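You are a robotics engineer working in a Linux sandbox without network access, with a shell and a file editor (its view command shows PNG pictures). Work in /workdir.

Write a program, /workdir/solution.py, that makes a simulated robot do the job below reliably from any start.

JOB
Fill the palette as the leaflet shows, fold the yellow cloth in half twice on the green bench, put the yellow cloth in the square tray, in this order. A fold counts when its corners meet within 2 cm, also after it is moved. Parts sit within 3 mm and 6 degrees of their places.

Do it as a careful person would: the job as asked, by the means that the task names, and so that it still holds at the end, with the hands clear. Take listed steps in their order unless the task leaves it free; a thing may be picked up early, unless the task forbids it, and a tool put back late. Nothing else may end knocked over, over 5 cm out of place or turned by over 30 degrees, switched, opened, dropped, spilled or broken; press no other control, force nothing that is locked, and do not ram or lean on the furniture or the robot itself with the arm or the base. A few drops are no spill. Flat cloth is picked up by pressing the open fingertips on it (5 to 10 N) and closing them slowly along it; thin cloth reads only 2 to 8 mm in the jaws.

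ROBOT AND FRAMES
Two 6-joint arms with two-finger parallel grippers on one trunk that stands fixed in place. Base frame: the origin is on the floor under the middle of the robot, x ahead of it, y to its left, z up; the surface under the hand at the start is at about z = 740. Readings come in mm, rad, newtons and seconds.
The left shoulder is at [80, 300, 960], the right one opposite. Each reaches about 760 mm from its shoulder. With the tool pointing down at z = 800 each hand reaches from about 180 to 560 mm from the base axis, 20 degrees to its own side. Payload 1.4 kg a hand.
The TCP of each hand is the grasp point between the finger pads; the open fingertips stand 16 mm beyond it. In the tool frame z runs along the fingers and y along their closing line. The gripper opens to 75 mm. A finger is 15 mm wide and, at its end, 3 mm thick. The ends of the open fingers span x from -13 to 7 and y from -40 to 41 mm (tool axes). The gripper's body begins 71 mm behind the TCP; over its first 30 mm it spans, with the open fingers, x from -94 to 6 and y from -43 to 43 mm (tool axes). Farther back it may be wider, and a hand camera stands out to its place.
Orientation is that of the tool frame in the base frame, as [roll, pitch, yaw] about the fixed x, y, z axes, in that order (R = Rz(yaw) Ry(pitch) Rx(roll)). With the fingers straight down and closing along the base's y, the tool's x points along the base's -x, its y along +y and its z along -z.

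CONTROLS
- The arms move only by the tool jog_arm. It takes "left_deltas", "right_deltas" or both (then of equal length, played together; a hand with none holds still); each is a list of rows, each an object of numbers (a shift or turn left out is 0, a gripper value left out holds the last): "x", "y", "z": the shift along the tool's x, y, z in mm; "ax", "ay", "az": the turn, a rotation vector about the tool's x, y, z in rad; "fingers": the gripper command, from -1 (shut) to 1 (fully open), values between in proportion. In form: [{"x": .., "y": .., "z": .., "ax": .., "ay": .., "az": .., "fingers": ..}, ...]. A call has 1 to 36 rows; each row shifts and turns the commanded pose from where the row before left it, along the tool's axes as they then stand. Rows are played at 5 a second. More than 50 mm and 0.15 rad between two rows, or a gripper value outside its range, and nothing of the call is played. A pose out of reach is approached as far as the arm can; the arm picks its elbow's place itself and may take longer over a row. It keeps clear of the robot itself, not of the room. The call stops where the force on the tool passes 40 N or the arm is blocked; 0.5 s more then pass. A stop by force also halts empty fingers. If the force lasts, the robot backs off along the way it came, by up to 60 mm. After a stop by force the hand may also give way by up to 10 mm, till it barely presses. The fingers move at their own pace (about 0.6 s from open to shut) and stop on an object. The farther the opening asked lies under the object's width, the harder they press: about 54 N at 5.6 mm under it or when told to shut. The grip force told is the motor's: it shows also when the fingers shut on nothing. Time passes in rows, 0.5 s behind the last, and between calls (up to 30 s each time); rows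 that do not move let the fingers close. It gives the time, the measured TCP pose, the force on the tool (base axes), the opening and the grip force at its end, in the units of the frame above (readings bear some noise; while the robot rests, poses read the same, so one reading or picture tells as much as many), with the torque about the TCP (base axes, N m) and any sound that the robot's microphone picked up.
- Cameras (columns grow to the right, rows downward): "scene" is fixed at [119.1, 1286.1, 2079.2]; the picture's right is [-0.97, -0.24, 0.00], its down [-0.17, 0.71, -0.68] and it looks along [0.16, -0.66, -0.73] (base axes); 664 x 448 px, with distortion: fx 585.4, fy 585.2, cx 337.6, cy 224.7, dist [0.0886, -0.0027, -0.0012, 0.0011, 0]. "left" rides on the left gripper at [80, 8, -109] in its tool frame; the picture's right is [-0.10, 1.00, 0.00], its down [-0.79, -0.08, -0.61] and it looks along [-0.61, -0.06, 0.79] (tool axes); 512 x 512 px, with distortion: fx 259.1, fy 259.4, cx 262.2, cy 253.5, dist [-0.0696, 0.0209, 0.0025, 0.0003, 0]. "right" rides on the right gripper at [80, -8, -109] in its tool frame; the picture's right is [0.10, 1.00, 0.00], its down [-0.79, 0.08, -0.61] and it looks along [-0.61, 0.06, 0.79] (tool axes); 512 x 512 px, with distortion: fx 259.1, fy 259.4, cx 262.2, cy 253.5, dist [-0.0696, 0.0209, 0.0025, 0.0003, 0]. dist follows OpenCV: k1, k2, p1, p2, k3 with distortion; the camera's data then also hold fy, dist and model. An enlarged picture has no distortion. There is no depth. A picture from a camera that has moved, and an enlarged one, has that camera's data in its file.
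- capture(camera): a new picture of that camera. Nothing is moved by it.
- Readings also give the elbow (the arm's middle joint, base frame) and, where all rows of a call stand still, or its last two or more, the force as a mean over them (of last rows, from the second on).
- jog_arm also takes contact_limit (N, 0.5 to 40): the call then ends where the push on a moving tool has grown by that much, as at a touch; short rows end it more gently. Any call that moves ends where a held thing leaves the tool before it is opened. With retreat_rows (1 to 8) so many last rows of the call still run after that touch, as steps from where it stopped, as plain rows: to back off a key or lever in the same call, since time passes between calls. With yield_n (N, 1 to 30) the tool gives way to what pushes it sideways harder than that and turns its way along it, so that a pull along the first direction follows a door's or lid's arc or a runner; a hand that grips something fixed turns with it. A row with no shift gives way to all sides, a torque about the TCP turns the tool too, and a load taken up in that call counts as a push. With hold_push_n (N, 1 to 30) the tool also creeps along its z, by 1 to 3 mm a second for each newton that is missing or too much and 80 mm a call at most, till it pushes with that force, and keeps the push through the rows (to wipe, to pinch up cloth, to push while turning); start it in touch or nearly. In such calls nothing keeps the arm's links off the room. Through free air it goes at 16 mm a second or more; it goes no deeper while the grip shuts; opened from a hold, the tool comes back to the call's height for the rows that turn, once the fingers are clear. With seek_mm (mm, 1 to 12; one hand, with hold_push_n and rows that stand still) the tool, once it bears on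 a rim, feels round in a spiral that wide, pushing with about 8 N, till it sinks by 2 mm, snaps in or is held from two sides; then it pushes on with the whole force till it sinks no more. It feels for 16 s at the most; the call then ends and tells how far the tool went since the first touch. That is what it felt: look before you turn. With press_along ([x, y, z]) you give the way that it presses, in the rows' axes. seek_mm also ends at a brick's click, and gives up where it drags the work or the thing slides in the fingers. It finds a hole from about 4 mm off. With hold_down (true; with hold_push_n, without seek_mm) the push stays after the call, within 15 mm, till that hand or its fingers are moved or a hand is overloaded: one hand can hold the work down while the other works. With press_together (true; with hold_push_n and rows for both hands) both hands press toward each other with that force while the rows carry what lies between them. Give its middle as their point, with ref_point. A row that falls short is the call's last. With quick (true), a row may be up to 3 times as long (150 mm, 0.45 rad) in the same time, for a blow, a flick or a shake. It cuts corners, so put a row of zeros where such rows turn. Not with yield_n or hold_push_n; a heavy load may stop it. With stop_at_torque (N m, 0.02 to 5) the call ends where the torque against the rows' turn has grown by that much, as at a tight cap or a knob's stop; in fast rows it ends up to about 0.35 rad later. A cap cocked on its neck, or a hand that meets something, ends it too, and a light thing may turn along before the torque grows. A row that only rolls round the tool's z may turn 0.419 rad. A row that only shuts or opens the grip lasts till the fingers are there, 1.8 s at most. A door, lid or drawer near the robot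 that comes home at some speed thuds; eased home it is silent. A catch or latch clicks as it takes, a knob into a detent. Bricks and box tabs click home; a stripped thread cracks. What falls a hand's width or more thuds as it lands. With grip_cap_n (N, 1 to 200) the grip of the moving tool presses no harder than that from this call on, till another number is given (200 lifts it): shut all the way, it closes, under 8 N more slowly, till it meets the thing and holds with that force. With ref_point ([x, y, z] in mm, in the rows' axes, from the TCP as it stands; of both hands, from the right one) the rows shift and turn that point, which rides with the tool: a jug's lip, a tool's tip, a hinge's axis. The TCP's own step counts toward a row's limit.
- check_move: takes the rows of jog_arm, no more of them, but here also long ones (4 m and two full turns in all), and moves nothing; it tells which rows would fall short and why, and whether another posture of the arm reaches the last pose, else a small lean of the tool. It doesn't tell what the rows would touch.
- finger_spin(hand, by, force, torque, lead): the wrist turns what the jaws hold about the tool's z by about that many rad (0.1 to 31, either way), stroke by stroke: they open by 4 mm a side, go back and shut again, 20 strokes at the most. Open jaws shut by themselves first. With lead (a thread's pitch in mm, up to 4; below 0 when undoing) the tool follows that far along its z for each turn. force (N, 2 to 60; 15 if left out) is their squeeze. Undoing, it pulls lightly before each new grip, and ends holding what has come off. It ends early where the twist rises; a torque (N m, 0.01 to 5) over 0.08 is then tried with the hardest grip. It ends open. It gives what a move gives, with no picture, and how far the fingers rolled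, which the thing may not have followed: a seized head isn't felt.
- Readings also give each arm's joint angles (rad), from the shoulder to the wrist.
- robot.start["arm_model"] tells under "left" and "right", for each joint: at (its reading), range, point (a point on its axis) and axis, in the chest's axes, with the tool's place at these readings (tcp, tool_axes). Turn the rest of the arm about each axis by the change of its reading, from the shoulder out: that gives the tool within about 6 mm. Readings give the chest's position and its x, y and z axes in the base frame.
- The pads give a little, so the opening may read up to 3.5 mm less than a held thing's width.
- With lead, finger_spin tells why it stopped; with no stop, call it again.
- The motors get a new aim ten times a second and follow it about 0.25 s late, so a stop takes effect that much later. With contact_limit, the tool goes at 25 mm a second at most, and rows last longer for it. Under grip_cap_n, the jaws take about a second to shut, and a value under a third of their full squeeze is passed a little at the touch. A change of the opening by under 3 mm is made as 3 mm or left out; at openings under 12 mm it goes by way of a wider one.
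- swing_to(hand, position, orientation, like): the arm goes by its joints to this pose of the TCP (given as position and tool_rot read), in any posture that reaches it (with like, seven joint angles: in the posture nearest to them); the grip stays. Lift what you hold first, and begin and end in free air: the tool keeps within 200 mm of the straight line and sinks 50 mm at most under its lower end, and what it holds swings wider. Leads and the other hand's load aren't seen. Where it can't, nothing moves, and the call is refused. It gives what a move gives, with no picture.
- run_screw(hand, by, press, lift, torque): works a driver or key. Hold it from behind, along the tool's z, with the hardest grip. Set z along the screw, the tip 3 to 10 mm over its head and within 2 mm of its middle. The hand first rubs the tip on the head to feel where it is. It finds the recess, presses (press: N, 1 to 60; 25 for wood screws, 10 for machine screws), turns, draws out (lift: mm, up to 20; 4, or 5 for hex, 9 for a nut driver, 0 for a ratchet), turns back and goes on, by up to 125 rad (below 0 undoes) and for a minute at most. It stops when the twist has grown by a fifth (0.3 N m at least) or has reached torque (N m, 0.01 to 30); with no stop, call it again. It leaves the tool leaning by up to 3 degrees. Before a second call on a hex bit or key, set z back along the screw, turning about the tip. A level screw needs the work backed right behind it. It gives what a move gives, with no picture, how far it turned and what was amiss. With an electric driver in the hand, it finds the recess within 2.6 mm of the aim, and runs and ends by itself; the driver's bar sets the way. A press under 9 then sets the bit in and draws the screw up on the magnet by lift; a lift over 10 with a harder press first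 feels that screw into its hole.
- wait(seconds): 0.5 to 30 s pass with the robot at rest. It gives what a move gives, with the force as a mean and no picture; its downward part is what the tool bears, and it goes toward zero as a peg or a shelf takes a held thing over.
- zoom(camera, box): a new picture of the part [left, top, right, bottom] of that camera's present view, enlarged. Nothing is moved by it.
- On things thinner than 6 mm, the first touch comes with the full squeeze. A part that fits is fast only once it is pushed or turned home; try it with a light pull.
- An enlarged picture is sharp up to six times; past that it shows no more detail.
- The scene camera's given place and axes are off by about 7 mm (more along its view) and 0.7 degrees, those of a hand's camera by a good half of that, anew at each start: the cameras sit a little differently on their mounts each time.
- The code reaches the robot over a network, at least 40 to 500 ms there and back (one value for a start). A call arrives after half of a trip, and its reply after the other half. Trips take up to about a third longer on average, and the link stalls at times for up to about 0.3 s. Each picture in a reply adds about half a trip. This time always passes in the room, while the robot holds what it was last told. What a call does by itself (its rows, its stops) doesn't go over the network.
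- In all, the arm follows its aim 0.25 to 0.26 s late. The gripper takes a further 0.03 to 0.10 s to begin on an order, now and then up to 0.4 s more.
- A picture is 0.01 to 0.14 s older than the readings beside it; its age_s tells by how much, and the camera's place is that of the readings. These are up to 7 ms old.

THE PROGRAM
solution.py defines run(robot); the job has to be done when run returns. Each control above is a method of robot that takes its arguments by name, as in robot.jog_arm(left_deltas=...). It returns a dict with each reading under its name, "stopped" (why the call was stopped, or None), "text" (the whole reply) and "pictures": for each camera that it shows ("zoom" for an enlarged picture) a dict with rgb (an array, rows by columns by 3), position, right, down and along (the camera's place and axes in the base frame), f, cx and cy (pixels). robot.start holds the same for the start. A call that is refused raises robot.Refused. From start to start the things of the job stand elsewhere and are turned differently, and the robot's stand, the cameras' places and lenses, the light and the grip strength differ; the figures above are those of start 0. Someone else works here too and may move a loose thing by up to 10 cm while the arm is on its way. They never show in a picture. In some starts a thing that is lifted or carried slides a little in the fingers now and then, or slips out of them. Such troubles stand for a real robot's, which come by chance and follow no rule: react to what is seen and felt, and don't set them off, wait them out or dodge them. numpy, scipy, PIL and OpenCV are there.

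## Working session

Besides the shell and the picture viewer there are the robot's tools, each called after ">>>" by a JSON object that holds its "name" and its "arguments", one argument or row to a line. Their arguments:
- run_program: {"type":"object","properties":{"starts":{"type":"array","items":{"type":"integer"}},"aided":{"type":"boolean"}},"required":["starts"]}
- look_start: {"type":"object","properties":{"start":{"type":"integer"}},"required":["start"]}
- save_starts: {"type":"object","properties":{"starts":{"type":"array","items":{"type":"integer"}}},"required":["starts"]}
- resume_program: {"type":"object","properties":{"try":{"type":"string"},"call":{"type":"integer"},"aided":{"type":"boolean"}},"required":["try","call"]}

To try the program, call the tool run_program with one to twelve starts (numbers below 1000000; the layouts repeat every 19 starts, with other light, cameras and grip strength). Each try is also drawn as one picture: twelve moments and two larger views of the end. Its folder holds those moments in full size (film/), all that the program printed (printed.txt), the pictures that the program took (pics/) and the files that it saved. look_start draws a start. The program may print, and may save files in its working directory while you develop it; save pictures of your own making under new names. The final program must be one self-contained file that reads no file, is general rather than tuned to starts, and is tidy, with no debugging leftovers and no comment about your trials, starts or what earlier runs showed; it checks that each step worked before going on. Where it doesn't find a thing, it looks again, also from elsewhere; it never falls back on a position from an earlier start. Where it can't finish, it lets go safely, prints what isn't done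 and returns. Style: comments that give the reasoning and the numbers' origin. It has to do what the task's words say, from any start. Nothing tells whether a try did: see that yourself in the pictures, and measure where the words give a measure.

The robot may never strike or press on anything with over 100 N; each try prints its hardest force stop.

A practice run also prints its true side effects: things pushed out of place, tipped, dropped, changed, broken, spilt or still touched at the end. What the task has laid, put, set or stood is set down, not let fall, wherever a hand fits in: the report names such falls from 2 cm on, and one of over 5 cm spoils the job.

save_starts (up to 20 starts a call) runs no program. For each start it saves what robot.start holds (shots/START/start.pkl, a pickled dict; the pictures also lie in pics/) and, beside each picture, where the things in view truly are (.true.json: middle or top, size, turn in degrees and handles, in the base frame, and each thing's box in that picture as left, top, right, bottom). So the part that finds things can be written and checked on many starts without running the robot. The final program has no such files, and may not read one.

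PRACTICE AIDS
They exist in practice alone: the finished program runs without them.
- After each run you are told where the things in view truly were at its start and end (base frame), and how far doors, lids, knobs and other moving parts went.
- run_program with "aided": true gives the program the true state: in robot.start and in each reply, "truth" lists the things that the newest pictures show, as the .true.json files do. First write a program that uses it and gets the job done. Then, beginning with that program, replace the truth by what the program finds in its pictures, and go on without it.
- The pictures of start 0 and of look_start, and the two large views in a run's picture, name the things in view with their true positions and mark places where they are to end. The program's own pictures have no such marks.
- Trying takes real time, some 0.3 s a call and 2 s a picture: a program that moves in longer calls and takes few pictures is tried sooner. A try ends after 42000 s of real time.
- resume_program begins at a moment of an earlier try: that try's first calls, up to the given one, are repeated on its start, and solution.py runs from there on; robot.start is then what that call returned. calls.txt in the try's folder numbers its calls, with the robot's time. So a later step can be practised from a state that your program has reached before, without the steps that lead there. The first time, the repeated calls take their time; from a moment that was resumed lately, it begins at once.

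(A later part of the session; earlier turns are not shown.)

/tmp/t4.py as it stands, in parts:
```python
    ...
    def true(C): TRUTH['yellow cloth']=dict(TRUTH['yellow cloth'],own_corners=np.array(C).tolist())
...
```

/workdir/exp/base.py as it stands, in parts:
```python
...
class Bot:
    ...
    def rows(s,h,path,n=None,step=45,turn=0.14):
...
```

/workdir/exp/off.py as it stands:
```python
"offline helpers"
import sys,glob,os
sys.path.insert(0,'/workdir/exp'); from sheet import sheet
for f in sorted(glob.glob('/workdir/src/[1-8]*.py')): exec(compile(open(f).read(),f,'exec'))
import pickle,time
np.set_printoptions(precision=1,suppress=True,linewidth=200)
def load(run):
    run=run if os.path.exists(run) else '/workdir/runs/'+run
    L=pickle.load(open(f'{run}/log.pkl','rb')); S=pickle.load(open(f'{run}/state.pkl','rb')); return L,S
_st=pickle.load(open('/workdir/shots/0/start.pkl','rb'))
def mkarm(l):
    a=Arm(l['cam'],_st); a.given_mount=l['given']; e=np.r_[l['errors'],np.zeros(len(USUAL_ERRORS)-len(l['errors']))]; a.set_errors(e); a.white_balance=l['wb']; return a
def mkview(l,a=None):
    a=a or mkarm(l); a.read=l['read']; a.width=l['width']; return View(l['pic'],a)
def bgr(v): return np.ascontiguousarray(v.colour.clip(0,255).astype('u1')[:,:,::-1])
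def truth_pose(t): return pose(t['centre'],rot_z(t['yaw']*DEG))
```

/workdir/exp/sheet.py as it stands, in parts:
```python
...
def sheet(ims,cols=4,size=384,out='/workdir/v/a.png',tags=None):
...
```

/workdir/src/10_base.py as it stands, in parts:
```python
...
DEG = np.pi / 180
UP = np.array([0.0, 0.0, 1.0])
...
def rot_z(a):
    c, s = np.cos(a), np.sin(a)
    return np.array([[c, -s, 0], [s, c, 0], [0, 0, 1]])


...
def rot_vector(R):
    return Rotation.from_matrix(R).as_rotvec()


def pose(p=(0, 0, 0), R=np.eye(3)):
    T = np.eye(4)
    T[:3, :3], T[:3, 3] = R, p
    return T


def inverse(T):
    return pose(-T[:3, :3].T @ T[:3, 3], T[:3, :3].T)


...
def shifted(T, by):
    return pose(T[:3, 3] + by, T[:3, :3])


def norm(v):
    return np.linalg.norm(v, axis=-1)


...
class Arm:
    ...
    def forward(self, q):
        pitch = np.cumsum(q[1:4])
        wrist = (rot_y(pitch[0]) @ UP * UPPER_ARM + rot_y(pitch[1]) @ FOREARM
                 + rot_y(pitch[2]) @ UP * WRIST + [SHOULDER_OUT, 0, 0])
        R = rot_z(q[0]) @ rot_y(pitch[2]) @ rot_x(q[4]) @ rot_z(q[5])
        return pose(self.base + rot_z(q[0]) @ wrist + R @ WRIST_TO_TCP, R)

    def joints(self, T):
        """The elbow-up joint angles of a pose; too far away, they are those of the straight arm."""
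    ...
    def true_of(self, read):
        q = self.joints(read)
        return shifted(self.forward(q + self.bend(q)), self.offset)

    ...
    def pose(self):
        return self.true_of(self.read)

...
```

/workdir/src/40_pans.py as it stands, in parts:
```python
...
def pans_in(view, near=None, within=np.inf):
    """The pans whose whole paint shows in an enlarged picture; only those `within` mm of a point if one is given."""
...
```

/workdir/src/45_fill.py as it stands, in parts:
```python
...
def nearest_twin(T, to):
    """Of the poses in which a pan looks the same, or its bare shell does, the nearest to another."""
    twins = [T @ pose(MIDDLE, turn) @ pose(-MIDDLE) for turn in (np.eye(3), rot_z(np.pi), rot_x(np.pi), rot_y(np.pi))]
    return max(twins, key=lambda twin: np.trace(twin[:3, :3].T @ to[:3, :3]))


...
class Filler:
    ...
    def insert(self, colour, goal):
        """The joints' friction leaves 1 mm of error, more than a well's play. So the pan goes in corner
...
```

View /workdir/v/a.png

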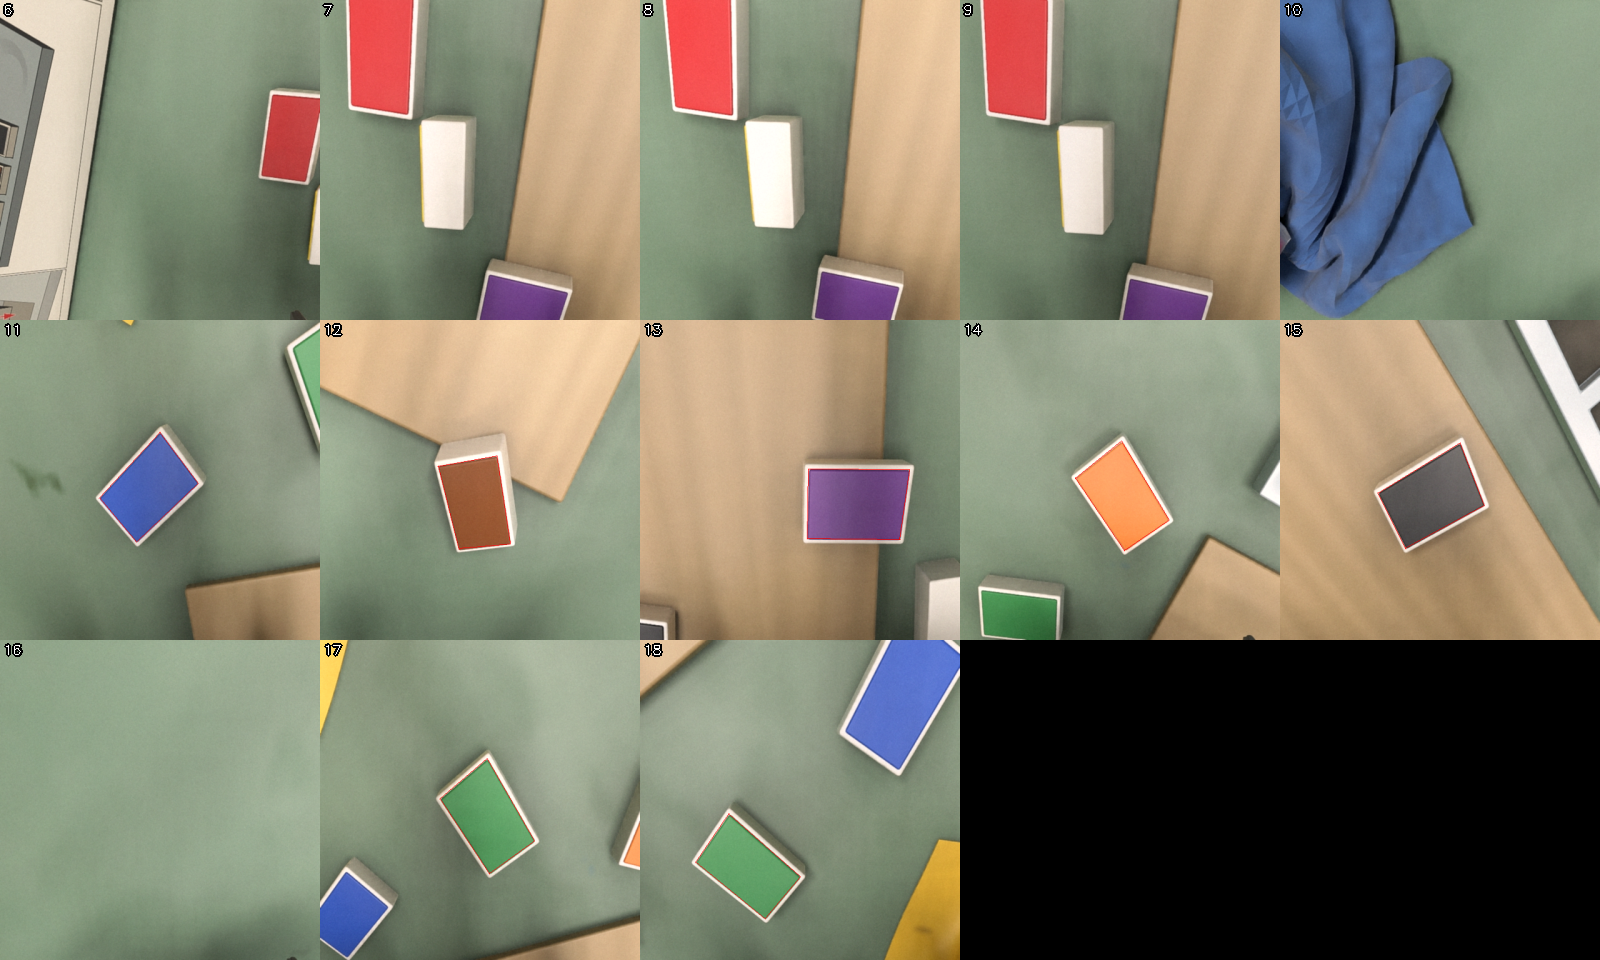

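```bash
cd /workdir && cat > /tmp/a.py <<'E'
exec(open('/workdir/exp/off.py').read())
L,S=load('026_start10'); np.set_printoptions(precision=2)
for i in range(6,19):
    l=L[i]; a=mkarm(l); q=a.joints(l['read']); print(i,l['call'],round(l['time'],1),q,'fk miss',(a.forward(q)-l['read'])[:3,3],'read-prev',(l['read']-l['poses']['left'])[:3,3], l['pic']['f'])
print(a.errors[:9]/DEG,a.errors[9:])
E
python3 /tmp/a.py; sed -n 8,45p runs/026_start10/calls.txt | tr '\n' ';'; ls runs/026_start10 runs/026_start10/pics | head -30
```

```text
6 20 14.4 [ 0.16  1.3   0.4   1.31  0.03 -1.64] fk miss [0. 0. 0.] read-prev [ 5.57 -1.79 -5.18] 677.6
7 24 16.6 [ 0.22  1.23  0.43  1.36  0.02 -1.63] fk miss [-0.  0.  0.] read-prev [ 5.82 -2.37 -5.13] 744.2
8 27 18.6 [ 0.22  1.23  0.48  1.36  0.01 -1.63] fk miss [0. 0. 0.] read-prev [ 5.58 -2.3  -4.58] 698.6
9 31 20.2 [ 0.22  1.24  0.42  1.39  0.01 -1.63] fk miss [-0. -0.  0.] read-prev [ 5.73 -2.37 -4.91] 734.9
10 34 27.4 [ 0.89  1.19  0.72  0.74  0.06 -1.68] fk miss [0. 0. 0.] read-prev [14.61 -5.27 -8.11] 737.4
11 39 34.3 [-0.07  1.14  0.63  1.28  0.02 -1.62] fk miss [ 0.  0. -0.] read-prev [ 4.01  0.85 -4.91] 719.1
12 44 38.8 [ 0.54  0.86  1.14  1.21 -0.01 -1.62] fk miss [0. 0. 0.] read-prev [ 7.2  -4.48 -3.95] 732.7
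13 48 46.2 [-0.02  1.08  0.73  1.32 -0.03  1.42] fk miss [-0.  0.  0.] read-prev [-4.11  0.36 -3.2 ] 727.1
14 54 51.2 [-0.19  0.97  0.96  1.3  -0.01 -0.84] fk miss [-0.  0.  0.] read-prev [ 1.52  0.67 -1.09] 714.7
15 57 54.2 [ 0.2   1.    0.83  1.35 -0.01 -0.87] fk miss [0. 0. 0.] read-prev [ 4.29 -4.52 -1.78] 754.2
16 63 60.8 [ 1.05  1.27  0.45  1.28  0.02 -1.66] fk miss [-0.  0.  0.] read-prev [14.37 -6.94 -5.36] 676.1
17 66 68.8 [-0.15  1.04  0.82  1.33 -0.04 -1.61] fk miss [0. 0. 0.] read-prev [ 3.23  2.38 -3.63] 690.3
18 72 75.5 [-0.47  1.11  0.65  1.36 -0.03  1.45] fk miss [0. 0. 0.] read-prev [-4.12  9.26 -3.27] 741.0
[ 0.73  0.   -0.   -3.81  0.76  5.96  0.3  -0.08  0.65] [-3.12  2.36 -6.06  0.    0.01 -0.    0.59  1.95  2.02]
8 5.0 s capture;9 6.3 s jog_arm;10 6.5 s capture;11 6.7 s capture;12 7.0 s capture;13 7.2 s capture;14 9.9 s jog_arm;15 14.4 s jog_arm;16 14.5 s zoom;17 14.7 s zoom;18 14.9 s zoom;19 15.1 s zoom;20 15.3 s zoom;21 16.6 s jog_arm;22 16.7 s zoom;23 16.9 s zoom;24 17.1 s zoom;25 18.6 s jog_arm;26 18.7 s zoom;27 18.9 s zoom;28 20.2 s jog_arm;29 20.4 s zoom;30 20.6 s zoom;31 20.8 s zoom;32 27.4 s jog_arm;33 27.5 s zoom;34 27.7 s zoom;35 34.3 s jog_arm;36 34.5 s zoom;37 34.6 s zoom;38 34.9 s zoom;39 35.0 s zoom;40 38.8 s jog_arm;41 38.9 s zoom;42 39.1 s zoom;43 39.4 s zoom;44 39.6 s zoom;45 46.2 s jog_arm;runs/026_start10:
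calls.txt
film
film.png
log.pkl
notes.txt
pics
printed.txt
solution.py
state.pkl
trace.txt
trials.txt

runs/026_start10/pics:
000_left.json
000_left.png
000_right.json
000_right.png
000_scene.json
000_scene.png
003_left.json
003_left.png
004_right.json
004_right.png
006_left.json
006_left.png
007_right.json
007_right.png
008_right.json
008_right.png
```

```bash
cd /workdir && sed -n 100,244p src/30_calib.py; ls -la --time-style=+%H:%M cal | awk '{print $6,$7}' | tr '\n' ' '
```

```text
    return rays


TIP = np.array([5.5, 0, 16.0])  # the corner of a fingertip that ends its outline in the hand's camera


def hand_is_clear(arm, T, floor, margin=0.08):
    """Whether the arm reaches T with all of the hand above `floor` and clear of the robot's chest plate."""
    points = apply(T, HAND)
    # The plate reaches to x = 130, and below z = 850 the robot keeps its hands beyond x = 152.
    by_chest = points[:, 0] < np.select([points[:, 2] < 850, points[:, 2] < 1100], [157, 140], 0)
    return arm.slack(T) > margin and points[:, 2].min() > floor and not by_chest.any()


def camera_on(arm, R, target, distance, ray=(0.0, -0.42)):
    """The TCP pose, turned as R, whose camera has `target` at that distance along a ray (x, y at depth 1)."""
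    return pose(target - R @ apply(arm.mount, unit([*ray, 1]) * distance), R)


def calibration_poses(arm, palette, count):
    """Poses that see all the palette and, together, tell most about the arm's errors."""
    rng = np.random.default_rng(0)
    errors, candidates = arm.errors, []
    toward_palette = heading(palette[:3, 3] - arm.base)
    for _ in range(4000):
        R = hand_down(toward_palette + rng.uniform(-1.7, 1.7), rng.uniform(0, 0.9), rng.uniform(-np.pi, np.pi))
        T = camera_on(arm, R, palette[:3, 3], rng.uniform(220, 400), (rng.uniform(-0.5, 0.5), rng.uniform(-0.6, -0.35)))
        seen = apply(inverse(T @ arm.mount) @ palette, PALETTE_CORNERS)
        rays = seen[:, :2] / seen[:, 2:]
        steep = unit(apply(T, arm.mount[:3, 3]) - palette[:3, 3])[2] > 0.6
        if (steep and np.abs(rays).max() < 0.92 and rays[:, 1].max() < -0.16 and hand_is_clear(arm, T, BENCH + 100, 0.15)
                and apply(T, HAND)[:, 0].max() < palette[0, 3] + 300):
            read = arm.forward(arm.motors_for(T))
            seen_as = inverse(arm.true_of(read) @ arm.mount) @ palette
            slopes = []
            for change in np.diag(ERROR_SPREAD) * 0.01:
                arm.set_errors(errors + change)
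                slopes.append(sighting_miss(arm, read, palette, seen_as) / 0.01)
            arm.set_errors(errors)
            slopes += [sighting_miss(arm, read, moved_palette(palette, change), seen_as) / 0.01
                       for change in np.diag(PALETTE_SPREAD) * 0.01]
            candidates.append((T, np.array(slopes) @ np.array(slopes).T))
            if len(candidates) == 120:
                break
    known, chosen = np.eye(len(ERROR_SPREAD) + len(PALETTE_SPREAD)), []
    for _ in range(min(count, len(candidates))):
        T, gain = candidates.pop(int(np.argmax([np.linalg.slogdet(known + gain)[1] for _, gain in candidates])))
        known += gain
        chosen.append(T)
    # Steep views come first: they are the ones that can be read while the camera's tilt is still unknown.
    return sorted(chosen, key=lambda T: unit(palette[:3, 3] - apply(T, arm.mount[:3, 3]))[2])


PALETTE_SPREAD = np.array([30.0, 30.0, 1.0, 10 * DEG])


def moved_palette(palette, change):
    return pose(palette[:3, 3] + change[:3], rot_z(change[3]) @ palette[:3, :3])


def sighting_miss(arm, read, palette, seen_as):
    """How badly the model explains a sighting, in units of the joints' play (0.7 mm, 0.25 degrees)."""
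    expected = inverse(arm.true_of(read) @ arm.mount) @ palette
    return np.r_[(expected[:3, 3] - seen_as[:3, 3]) / 0.7, rot_vector(expected[:3, :3].T @ seen_as[:3, :3]) / (0.25 * DEG)]


def lying_flat(T, z):
    return pose(at_height(T[:3, 3], z), rot_z(heading(T[:3, 0])))


def adjust(arms, sightings, tips):
    """Fits the arms' errors and the palette's pose to all sightings (view, palette in its frame)."""
    first = lying_flat(sightings[0][0].pose @ sightings[0][1], PALETTE_TOP)
    size = len(ERROR_SPREAD)

    def misses(x):
        palette = moved_palette(first, x[-4:] * PALETTE_SPREAD)
        parts = []
        for index, arm in enumerate(arms):
            arm.set_errors(USUAL_ERRORS + x[index * size:(index + 1) * size] * ERROR_SPREAD)
            for side, ray in tips.get(arm, []):
                tip = apply(inverse(arm.mount), TIP + [0, side * (JAW / 2 + 1), 0])
                parts.append((tip - ray * tip[2])[:2] / 0.25)
        parts += [sighting_miss(view.arm, view.read, palette, seen_as) for view, seen_as in sightings]
        # Large misses count less, so that one wrong sighting can't bend the fit.
        data = np.concatenate(parts)
        return np.r_[data / (1 + (data / 3) ** 2) ** 0.25, x]

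    x = least_squares(misses, np.zeros(size * len(arms) + 4), method="lm", xtol=1e-4, ftol=1e-5).x
    misses(x)
    return moved_palette(first, x[-4:] * PALETTE_SPREAD)


def parked(arm):
    """A pose out to the arm's own side, where it is in no picture's and no move's way."""
    return pose([230, arm.side * 520, 1000], hand_down(arm.side * 0.6))


def first_sighting(rig):
    """Looks down on the bench from one place after another, till the palette shows."""
    for place in ([310, 330, 1000], [380, 200, 990], [380, 460, 990], [240, 330, 1020], [330, 60, 960]):
        rig.move(rig.left, pose(place, hand_down(0)))
        view = rig.look(rig.left)
        seen_as = search_palette(view)
        if seen_as is not None:
            return view, seen_as
    raise GiveUp("the palette is nowhere to be seen")


def balance_white(arm, sightings):
    """Takes a camera's colour cast out, with the china between the rows of wells as the known white."""
    spine = np.array([[x, 0, 0] for x in range(-90, 40, 5)], float)
    colours = np.vstack([np.column_stack([sample(view.rgb[..., c], view.pixels(apply(seen_as, spine))) for c in range(3)])
                         for view, seen_as in sightings if view.arm is arm])
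    colours = colours[colours.max(1) <= max(245, np.percentile(colours.max(1), 20))]
    arm.white_balance = np.median(colours[:, 1:2] / colours, axis=0).astype(np.float32)


def calibrate(rig):
    """Learns the true poses of both hands and their cameras from pictures of the palette; gives its pose."""
    for _ in range(3):
        rig.move(rig.right, parked(rig.right))
        sightings, views, tips = [first_sighting(rig)], [], {}
        palette = adjust(rig.arms, sightings, tips)
        for arm in rig.arms:
            for T in calibration_poses(arm, palette, 7):
                rig.play({arm: [T]})
                views.append(rig.look(arm))
                seen_as = search_palette(views[-1], near=palette)
                if seen_as is not None:
                    sightings.append((views[-1], seen_as))
                    palette = adjust(rig.arms, sightings, tips)
            tips[arm] = fingertips([view for view in views if view.arm is arm])
            rig.move(arm, parked(arm))
        # The early pictures were read with the errors unknown; now they are read again.
        sightings = [(view, fit_palette(view, palette, rough=True)) for view in views]
        sightings = [(view, seen_as) for view, seen_as in sightings if seen_as is not None]
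        if min(sum(view.arm is arm for view, _ in sightings) for arm in rig.arms) >= 5:
            palette = adjust(rig.arms, sightings, tips)
            # Misses of twice the joints' play mean that the palette was moved meanwhile.
            if np.std([sighting_miss(view.arm, view.read, palette, seen_as) for view, seen_as in sightings]) < 2:
                for arm in rig.arms:
                    balance_white(arm, sightings)
                return palette
    raise GiveUp("the pictures of the palette don't agree")
  07:28 . 02:17 .. 02:00 0.pkl 03:43 1.pkl 03:43 10.pkl 03:43 12.pkl 02:00 13.pkl 07:26 14.pkl 03:44 15.pkl 03:44 16.pkl 02:23 17.pkl 07:28 19.pkl 03:43 2.pkl 07:28 21.pkl 02:24 3.pkl 02:00 4.pkl 03:43 5.pkl 03:44 6.pkl 07:27 7.pkl 03:44 8.pkl 02:00 9.pkl 
```

```bash
cd /workdir && cat > /tmp/a.py <<'E'
exec(open('/workdir/exp/off.py').read())
out=[]
for s in (10,0,2,3,7,9,13,14,16,17,4,6):
    L,S=load(f'026_start{s}'); rows=[]
    for i,l in enumerate(L):
        if l['tag']!='stock' or l['pic']['f']<600 or l['cam']!='left': continue
        if s!=10 and len(rows)>9: break
        v=mkview(l)
        for p in pans_in(v):
            tn=min([k for k in l['truth'] if 'paint' in k],key=lambda k:norm(p.middle-l['truth'][k]['centre'])); u=l['truth'][tn]
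            if u['tilt']<2: rows.append((s,i,v.arm.joints(l['read']),l['read'],inverse(v.pose)@p.pose,np.array(u['centre']),u['yaw'],p.middle-u['centre'],np.arccos(p.pose[2,2])/DEG))
    out+=rows; print(s,L[0]['errors'][:9]/DEG,' | '.join('%.1f: %.0f %.0f'%(r[2][5],norm(r[7]),r[8]) for r in sorted(rows,key=lambda r:r[2][5])))
pickle.dump(out,open('/tmp/pans.pkl','wb'))
E
time python3 /tmp/a.py
```

```text
10 [ 0.7  0.  -0.  -3.8  0.8  6.   0.3 -0.1  0.7] -1.7: 7 2 | -1.7: 5 1 | -1.7: 5 0 | -1.7: 3 1 | -1.7: 3 0 | -1.6: 5 1 | -1.6: 4 1 | -1.6: 5 1 | -1.6: 3 0 | -1.6: 3 0 | -1.6: 4 0 | -1.6: 4 1 | -0.9: 4 1 | -0.9: 35 4 | -0.9: 5 2 | -0.9: 23 3 | -0.8: 3 0 | -0.1: 3 1 | -0.1: 3 1 | -0.1: 3 1 | 1.4: 31 5 | 1.4: 37 5 | 1.4: 42 6 | 1.4: 3 2 | 1.4: 17 4 | 1.4: 31 5
0 [-0.1 -0.3 -0.   0.4  1.3 -3.3  0.4 -0.   0.9] -0.7: 3 1 | 0.0: 5 1 | 0.0: 5 0 | 0.0: 1 2 | 0.0: 1 0 | 0.0: 2 1 | 0.0: 2 2 | 0.0: 3 2 | 0.0: 3 2 | 0.0: 2 1
2 [-0.  -0.3 -0.1 -2.5 -0.5  0.9  0.4  0.1  0.9] -1.5: 4 0 | -1.5: 4 1 | -1.5: 4 1 | -0.8: 2 1 | -0.8: 2 1 | -0.0: 4 1 | -0.0: 2 2 | -0.0: 2 0 | -0.0: 1 1 | -0.0: 1 1
3 [ 0.5 -0.4  0.6  3.   1.  -1.3  0.5  0.1  1. ] -0.7: 5 0 | -0.7: 6 0 | -0.0: 2 1 | 0.0: 3 1 | 0.0: 4 1 | 0.0: 3 1
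7 [ 0.  -0.6  0.3  3.6 -1.2 -1.9  0.4  0.   1.1] -0.7: 7 1 | -0.7: 4 2 | -0.0: 1 2 | 0.0: 3 1 | 0.0: 3 1 | 0.0: 3 1 | 0.0: 2 0 | 0.0: 1 2 | 0.0: 2 0 | 0.0: 3 2
9 [ 0.1 -0.2 -0.1 -0.2  1.2  0.1  0.3  0.1  1. ] -1.6: 3 0 | -1.5: 4 2 | -1.5: 5 1 | -1.5: 2 1 | -0.0: 2 1 | -0.0: 3 0 | 0.8: 4 1 | 1.5: 4 2
13 [ 0.3 -0.3 -0.1  2.7 -0.1  1.5  0.6  0.   0.8] -1.5: 3 1 | -0.0: 2 0 | -0.0: 1 0 | -0.0: 2 1 | -0.0: 1 2 | -0.0: 3 1 | -0.0: 2 2 | -0.0: 5 1 | -0.0: 5 0 | 0.7: 3 0
14 [ 0.6 -0.6  0.4 -1.2  0.4  1.   0.5  0.   1.1] -1.5: 7 1 | -1.5: 4 0 | -0.8: 3 1 | -0.0: 5 1 | -0.0: 3 0 | -0.0: 4 1 | -0.0: 2 1 | 1.5: 5 1
16 [-0.1 -0.7  0.4  0.3 -0.1 -3.3  0.5 -0.   0.8] -1.5: 1 1 | -1.5: 1 1 | -1.5: 4 1 | -0.7: 4 2 | 0.0: 0 1 | 0.0: 2 1 | 1.6: 3 1
17 [ 0.2 -0.5  0.5  0.7  0.1  0.6  0.6  0.1  1. ] -1.5: 5 1 | -0.8: 3 1 | -0.8: 5 1 | -0.8: 4 1 | -0.0: 1 0 | -0.0: 3 1 | -0.0: 2 1
4 [ 0.7  0.2 -0.1  2.   3.  -0.3  0.3  0.1  1.2] -1.5: 5 1 | -1.5: 5 1 | -0.8: 3 1 | -0.0: 3 1 | -0.0: 2 0 | -0.0: 2 1 | -0.0: 2 2 | -0.0: 3 1 | -0.0: 3 1 | -0.0: 3 1
6 [-0.2 -0.3  0.2 -0.1  0.1  1.4  0.3  0.   0.9] -1.5: 4 0 | -1.5: 3 1 | -1.5: 6 1 | -1.5: 6 1 | -0.1: 3 1 | -0.0: 6 2 | -0.0: 4 2 | 0.7: 3 2
real	0m53.262s
user	0m52.447s
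sys	0m2.282s
```

```bash
cd /workdir && cat > /tmp/a.py <<'E'
exec(open('/workdir/exp/off.py').read())
L,S=load('026_start10'); np.set_printoptions(precision=2)
for s,i,q,read,seen,c,yaw,err,tilt in pickle.load(open('/tmp/pans.pkl','rb')):
    if s!=10: continue
    a=mkarm(L[i]); T0=a.true_of(read)@a.mount@seen; true=nt=pose(c+UP*9,rot_z(yaw*DEG)); true=nearest_twin(true,T0)
    Tt=true@inverse(seen)@inverse(a.mount); d=(a.joints(shifted(Tt,-a.offset))-a.joints(shifted(a.true_of(read),-a.offset)))/DEG
    print(i,L[i]['call'],round(norm(err)),q,'dq',d.round(1),'rot',(rot_vector(T0[:3,:3]@true[:3,:3].T)/DEG).round(1))
E
python3 /tmp/a.py; cat runs/026_start10/pics/048_*.json | tr -d ' \n' | cut -c1-700; echo; cat runs/026_start10/pics/047_*.json | tr -d ' \n' | cut -c1-700;  echo; cat runs/026_start10/pics/046_*.json | tr -d ' \n' | cut -c1-700; grep -n "^4[05] " runs/026_start10/trace.txt | cut -c1-150
```

```text
11 39 5 [-0.07  1.14  0.63  1.28  0.02 -1.62] dq [-0.4 -2.4  4.3 -1.8 -0.7 -0.4] rot [-0.6  0.  -0. ]
13 48 31 [-0.02  1.08  0.73  1.32 -0.03  1.42] dq [ 0.6 -0.9  4.5  0.9  1.2  1. ] rot [ 1.2 -4.5  0.4]
14 54 3 [-0.19  0.97  0.96  1.3  -0.01 -0.84] dq [-0.1 -0.9  1.4 -0.6  0.   0.6] rot [0.1 0.1 0.7]
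15 57 4 [ 0.2   1.    0.83  1.35 -0.01 -0.87] dq [-1.  -1.8  2.6 -1.2 -1.5 -0.5] rot [-1.5 -0.   0.5]
17 66 3 [-0.15  1.04  0.82  1.33 -0.04 -1.61] dq [-0.2 -1.9  3.2 -1.7 -0.1 -0.3] rot [-0.1  0.4 -0.1]
18 72 31 [-0.47  1.11  0.65  1.36 -0.03  1.45] dq [ 0.4  1.9 -0.3  3.7  0.8  0.4] rot [-1.6 -5.2 -0. ]
26 106 3 [ 0.12  0.55  1.48  1.17 -0.02 -0.12] dq [-0.1 -1.7  2.1 -1.1  0.4  0.4] rot [0.3 0.7 0.5]
43 148 5 [-0.07  1.13  0.64  1.27  0.02 -1.62] dq [-0.5 -2.6  4.6 -2.1 -0.6 -0.3] rot [-0.5  0.1  0. ]
45 158 37 [-0.02  1.08  0.72  1.32 -0.03  1.42] dq [ 0.5 -1.3  6.1  0.3  1.   0.8] rot [ 0.9 -5.1  0.3]
46 164 23 [ 0.21  1.01  0.86  1.36 -0.02 -0.86] dq [-1.  -1.6  5.3 -0.9 -1.2 -0.5] rot [-0.6 -2.9  0.6]
47 167 4 [-0.14  1.05  0.82  1.37 -0.01 -1.6 ] dq [-0.3 -2.5  4.4 -2.6 -0.1 -0.3] rot [-0.   0.7  0. ]
49 174 3 [-0.47  1.12  0.65  1.35 -0.03  1.43] dq [ 0.7  4.1 -8.4  5.9  1.4  0.4] rot [ 0.6 -2.  -0.2]
60 220 5 [ 0.16  1.09  0.73  1.13  0.03 -1.72] dq [ 0.3 -3.7  7.4 -4.7  1.   0.9] rot [0.6 1.1 0.8]
65 239 5 [-0.07  1.08  0.74  1.22  0.02 -1.71] dq [-0.4 -1.6  2.6 -1.1 -0.4 -0.3] rot [-0.4  0.1  0.1]
66 242 3 [ 0.52  0.82  1.21  1.17 -0.01 -1.71] dq [-0.6 -0.7  0.9 -0.3 -0.7 -0.4] rot [-0.6 -0.2  0.2]
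67 247 7 [ 0.31  1.19  0.56  1.4  -0.01 -1.73] dq [-0.7 -4.9  7.7 -4.9 -1.2 -0.3] rot [-1.7  1.6  0.3]
68 250 5 [ 0.2   1.1   0.67  1.41 -0.01 -0.86] dq [-1.  -3.7  6.4 -3.3 -1.5 -0.4] rot [-1.6  0.3  0.5]
69 253 3 [-0.14  0.96  0.95  1.29 -0.01 -1.7 ] dq [-0.1 -1.3  2.2 -1.1  0.2 -0.1] rot [ 0.3  0.2 -0. ]
73 265 3 [ 0.13  0.55  1.49  1.17 -0.01 -0.11] dq [-0.2 -1.9  2.4 -1.4  0.1  0.3] rot [0.  0.8 0.5]
90 312 3 [ 0.52  0.87  1.13  1.21 -0.01 -1.62] dq [-0.5 -0.9  1.2 -0.5 -0.4 -0.2] rot [-0.4 -0.1  0.3]
91 315 4 [-0.08  1.15  0.61  1.29  0.02 -1.62] dq [-0.6 -2.3  3.4 -1.8 -0.8 -0.4] rot [-0.7  0.7  0. ]
92 320 42 [-0.03  1.08  0.7   1.31 -0.03  1.43] dq [ 0.7 -2.3  8.3 -0.8  1.9  1.1] rot [ 1.7 -5.3  0.5]
93 323 35 [ 0.19  1.11  0.65  1.44 -0.02 -0.87] dq [-1.2 -4.6 12.6 -4.2 -1.7 -0.7] rot [-0.9 -4.   0.5]
94 326 4 [-0.15  1.06  0.76  1.4  -0.   -1.61] dq [-0.3 -2.3  3.9 -2.1 -0.2 -0.3] rot [-0.1  0.5 -0. ]
99 346 17 [-0.47  1.07  0.77  1.28 -0.03  1.43] dq [ 0.5  2.2 -2.8  4.1  0.8  0.4] rot [-0.8 -3.5 -0.1]
102 353 3 [ 0.13  0.55  1.47  1.18 -0.01 -0.11] dq [-0.  -1.6  2.  -1.1  0.4  0.4] rot [0.3 0.7 0.4]
{"position":[517.7,428.5,953.6],"right":[-0.8812,-0.4691,0.0584],"down":[-0.3382,0.7121,0.6153],"along":[-0.3303,0.5224,-0.7861],"f":732.0,"cx":249.3,"cy":660.7,"age_s":0.043}

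{"position":[517.4,429.5,953.8],"right":[-0.8803,-0.4707,0.0576],"down":[-0.34,0.7111,0.6155],"along":[-0.3307,0.5222,-0.7861],"f":733.1,"cx":249.2,"cy":655.2,"age_s":0.045}

{"position":[517.9,428.3,953.6],"right":[-0.8811,-0.4693,0.0585],"down":[-0.3384,0.712,0.6153],"along":[-0.3304,0.5223,-0.7862],"f":732.0,"cx":249.3,"cy":663.7,"age_s":0.044}
12:40 stock 38.8 [473.1, 498.3, 846.6] [235.3, -517.4, 1003.7] 75.0 75.0 -0.9 -0.8 [[425.0, -3.0, 741.0], [488.0, -82.0, 741.0], [539.0, -84.0, 741.0]
13:45 stock 46.2 [567.5, 337.2, 846.9] [234.6, -517.0, 1003.9] 75.0 75.0 0.7 -0.4 [[425.0, -3.0, 741.0], [488.0, -82.0, 741.0], [539.0, -84.0, 741.0],
```

```bash
cd /workdir && python3 - <<'E'
import cv2,glob,numpy as np,sys
sys.path.insert(0,'exp'); from sheet import sheet
ims=[];tags=[]
for n in (16,17,18,19,20,46,47,48,70,71,72,36,37,38,39):
    for f in glob.glob(f'runs/026_start10/pics/{n:03d}_*.png'): ims.append(cv2.imread(f)); tags.append(str(n))
sheet(ims,5,300,tags=tags)
E
```

```text
(no output)
```

View /workdir/v/a.png

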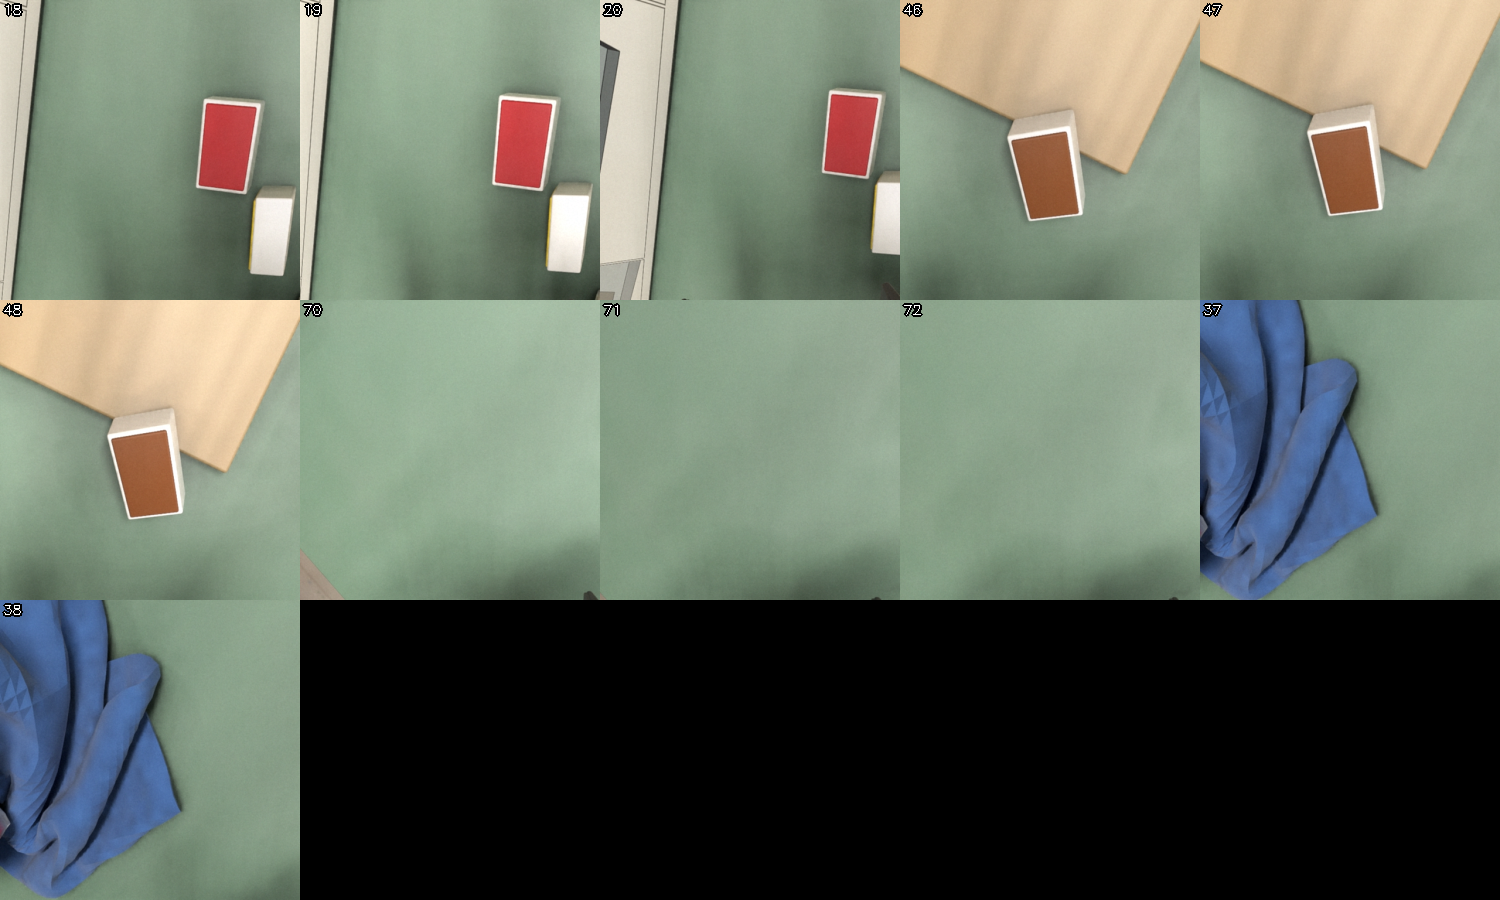

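```bash
cd /workdir && python3 - <<'E'
import json,glob,numpy as np
for f in sorted(glob.glob('runs/026_start10/pics/0[1-8]*.json')):
    if 'true' in f: continue
    d=json.load(open(f)); print(f.split('/')[-1][:-5],d['position'],np.round(d['along'],3),d['f'],d.get('age_s'))
E
grep -c zoom runs/026_start*/calls.txt | tr '\n' ' '
```

```text
011_left [346.4, 325.9, 1084.9] [ 0.85   0.    -0.527] 259.1 0.045
012_left [346.4, 325.7, 1084.9] [ 0.85   0.    -0.527] 259.1 0.056
013_right [343.5, -184.1, 1090.9] [ 0.877  0.03  -0.48 ] 259.1 0.04
014_right [343.5, -184.1, 1090.9] [ 0.877  0.03  -0.48 ] 259.1 0.031
018_zoom [617.1, 259.0, 939.3] [ 0.046  0.603 -0.796] 711.4 0.025
019_zoom [615.5, 259.1, 926.1] [ 0.021  0.599 -0.8  ] 696.6 0.035
020_zoom [615.6, 259.1, 927.6] [ 0.023  0.599 -0.8  ] 652.8 0.036
021_zoom [616.3, 258.8, 933.2] [ 0.035  0.601 -0.798] 659.6 0.037
022_zoom [616.1, 259.1, 932.2] [ 0.033  0.601 -0.798] 677.6 0.038
024_zoom [609.8, 295.5, 958.3] [-0.014  0.608 -0.794] 742.8 0.047
025_zoom [609.4, 295.3, 957.2] [-0.018  0.608 -0.794] 748.6 0.037
026_zoom [609.3, 295.3, 957.0] [-0.019  0.608 -0.794] 744.2 0.038
028_zoom [602.7, 294.2, 942.3] [-0.06   0.604 -0.795] 701.2 0.032
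029_zoom [602.8, 294.3, 942.5] [-0.059  0.604 -0.795] 698.6 0.042
032_zoom [606.5, 295.7, 955.2] [-0.033  0.609 -0.792] 733.4 0.042
033_zoom [606.7, 296.5, 954.5] [-0.035  0.609 -0.792] 740.2 0.043
034_zoom [606.7, 296.1, 954.5] [-0.034  0.609 -0.792] 734.9 0.043
037_zoom [526.9, 668.5, 928.9] [-0.188  0.656 -0.73 ] 732.0 0.054
038_zoom [526.9, 668.5, 928.8] [-0.189  0.656 -0.731] 737.4 0.032
041_zoom [573.3, 136.5, 951.9] [ 0.152  0.587 -0.795] 717.8 0.046
042_zoom [573.0, 136.4, 951.4] [ 0.15   0.587 -0.796] 727.1 0.037
043_zoom [572.3, 136.5, 949.5] [ 0.145  0.587 -0.796] 727.4 0.048
044_zoom [572.3, 136.5, 949.5] [ 0.145  0.587 -0.796] 719.1 0.048
046_zoom [517.9, 428.3, 953.6] [-0.33   0.522 -0.786] 732.0 0.044
047_zoom [517.4, 429.5, 953.8] [-0.331  0.522 -0.786] 733.1 0.045
048_zoom [517.7, 428.5, 953.6] [-0.33   0.522 -0.786] 732.0 0.043
050_zoom [517.7, 428.5, 953.6] [-0.33   0.522 -0.786] 732.7 0.044
053_zoom [559.2, 414.6, 954.4] [ 0.039 -0.59  -0.806] 731.0 0.051
054_zoom [558.1, 414.5, 954.0] [ 0.031 -0.59  -0.807] 722.6 0.052
055_zoom [558.3, 414.5, 954.3] [ 0.032 -0.59  -0.807] 727.1 0.03
057_zoom [422.3, 140.5, 951.8] [ 0.438  0.349 -0.828] 714.4 0.028
059_zoom [422.9, 140.6, 952.0] [ 0.441  0.348 -0.827] 712.4 0.039
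060_zoom [423.3, 140.6, 952.1] [ 0.444  0.348 -0.826] 711.7 0.05
061_zoom [424.1, 140.2, 953.1] [ 0.448  0.347 -0.824] 711.0 0.028
062_zoom [424.1, 140.2, 953.1] [ 0.448  0.347 -0.824] 714.7 0.038
064_zoom [473.3, 293.3, 967.4] [ 0.311  0.509 -0.803] 753.5 0.051
065_zoom [473.3, 293.4, 967.5] [ 0.311  0.509 -0.802] 754.2 0.028
068_zoom [440.4, 708.5, 934.0] [-0.459  0.394 -0.796] 685.9 0.034
069_zoom [440.3, 708.5, 928.3] [-0.462  0.388 -0.797] 679.4 0.025
070_zoom [441.4, 709.9, 932.9] [-0.455  0.402 -0.795] 661.4 0.036
071_zoom [441.5, 710.3, 933.2] [-0.453  0.404 -0.795] 676.1 0.037
072_zoom [441.5, 710.3, 933.2] [-0.453  0.404 -0.795] 676.1 0.024
075_zoom [528.4, 106.8, 943.5] [ 0.094  0.638 -0.764] 685.6 0.044
076_zoom [528.4, 106.9, 943.7] [ 0.095  0.638 -0.764] 690.3 0.054
079_zoom [568.0, 184.8, 963.1] [-0.222 -0.553 -0.803] 741.4 0.038
080_zoom [567.1, 184.9, 964.5] [-0.221 -0.553 -0.804] 757.7 0.039
081_zoom [566.3, 185.4, 958.0] [-0.234 -0.546 -0.804] 761.8 0.039
082_zoom [565.4, 185.9, 957.7] [-0.24  -0.543 -0.805] 740.6 0.05
083_zoom [565.6, 185.8, 958.0] [-0.239 -0.543 -0.805] 741.0 0.048
086_zoom [384.8, 207.1, 902.8] [ 0.478 -0.277 -0.834] 1115.6 0.056
087_zoom [384.8, 207.2, 902.8] [ 0.477 -0.277 -0.834] 1115.6 0.033
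runs/026_start0/calls.txt:154 runs/026_start10/calls.txt:214 runs/026_start13/calls.txt:93 runs/026_start14/calls.txt:99 runs/026_start16/calls.txt:106 runs/026_start17/calls.txt:107 runs/026_start2/calls.txt:138 runs/026_start3/calls.txt:72 runs/026_start4/calls.txt:123 runs/026_start6/calls.txt:122 runs/026_start7/calls.txt:120 runs/026_start9/calls.txt:108 
```

```bash
cd /workdir && python3 - <<'E'
import cv2,glob,numpy as np,sys
sys.path.insert(0,'exp'); from sheet import sheet
ims=[];tags=[]
for n in (53,54,55,79,80,81,82,83):
    for f in glob.glob(f'runs/026_start10/pics/{n:03d}_*.png'): ims.append(cv2.imread(f)); tags.append(str(n))
fs=sorted(glob.glob('runs/026_start10/film/*'))
for f in fs[:4]: ims.append(cv2.imread(f)); tags.append(f.split('/')[-1])
sheet(ims,4,400,tags=tags)
E
```

```text
(no output)
```

View /workdir/v/a.png

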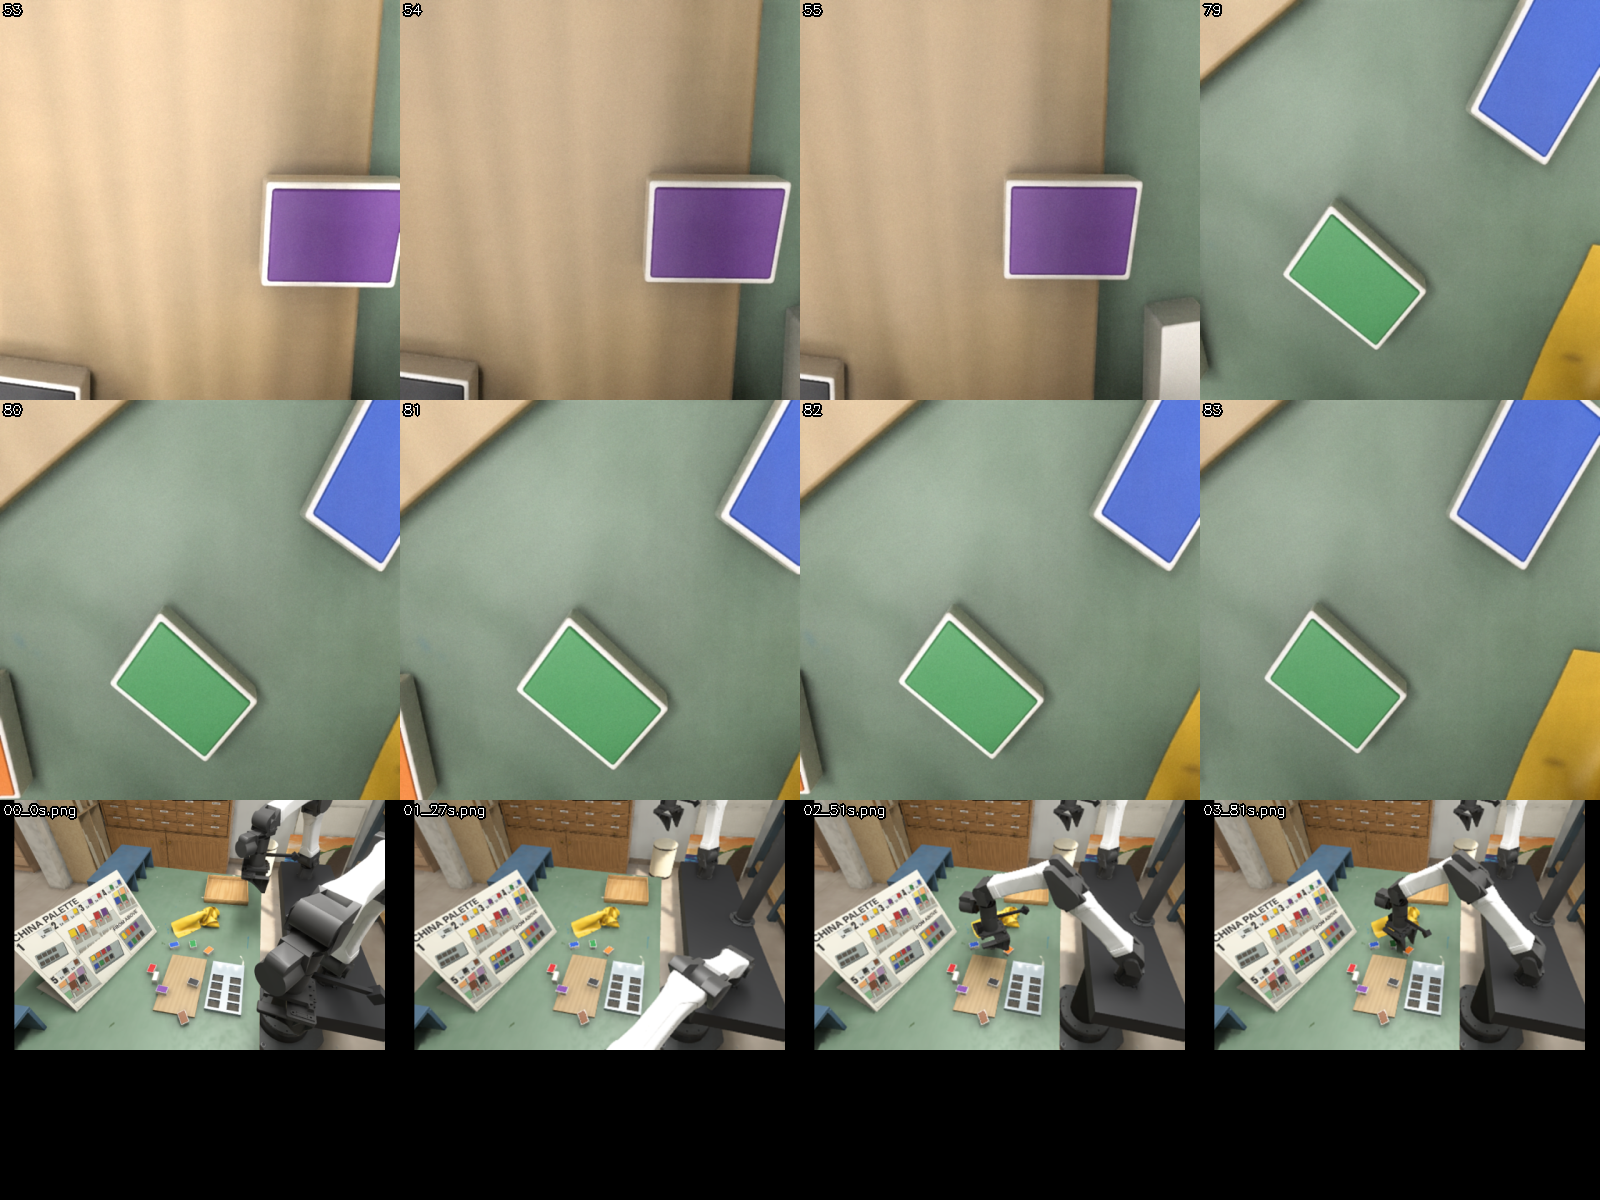

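```bash
cd /workdir && python3 - <<'E'
import pickle,numpy as np,glob,re
P=pickle.load(open('/tmp/pans.pkl','rb')); L=pickle.load(open('runs/026_start10/log.pkl','rb'))
calls=[l.split() for l in open('runs/026_start10/calls.txt') if l[0].isdigit()]
kind={int(c[0]):c[3] for c in calls}
for s,i,q,read,seen,c,yaw,err,tilt in P:
    if s!=10: continue
    n=L[i]['call']; k=0
    while kind[n-k]=='zoom': k+=1
    print((int(np.linalg.norm(err)),k),end=' ')
print()
for r in sorted(glob.glob('runs/026_*')):
    L=pickle.load(open(r+'/log.pkl','rb')); t=open(r+'/calls.txt').read()
    print(r[-7:],len(L),len(re.findall('zoom|capture',t)),end=' | ')
E
```

```text
(4, 4) (31, 3) (2, 5) (3, 2) (3, 2) (30, 5) (3, 1) (5, 2) (37, 4) (23, 5) (3, 2) (3, 2) (5, 2) (4, 3) (2, 2) (7, 4) (5, 2) (3, 2) (3, 1) (3, 2) (4, 2) (41, 4) (35, 2) (3, 2) (17, 4) (3, 1) 
_start0 142 213 | start10 130 280 | start13 105 164 | start14 85 124 | start16 85 127 | start17 93 134 | _start2 130 201 | _start3 48 79 | _start4 110 159 | _start6 100 157 | _start7 130 183 | _start9 89 139 | 
```

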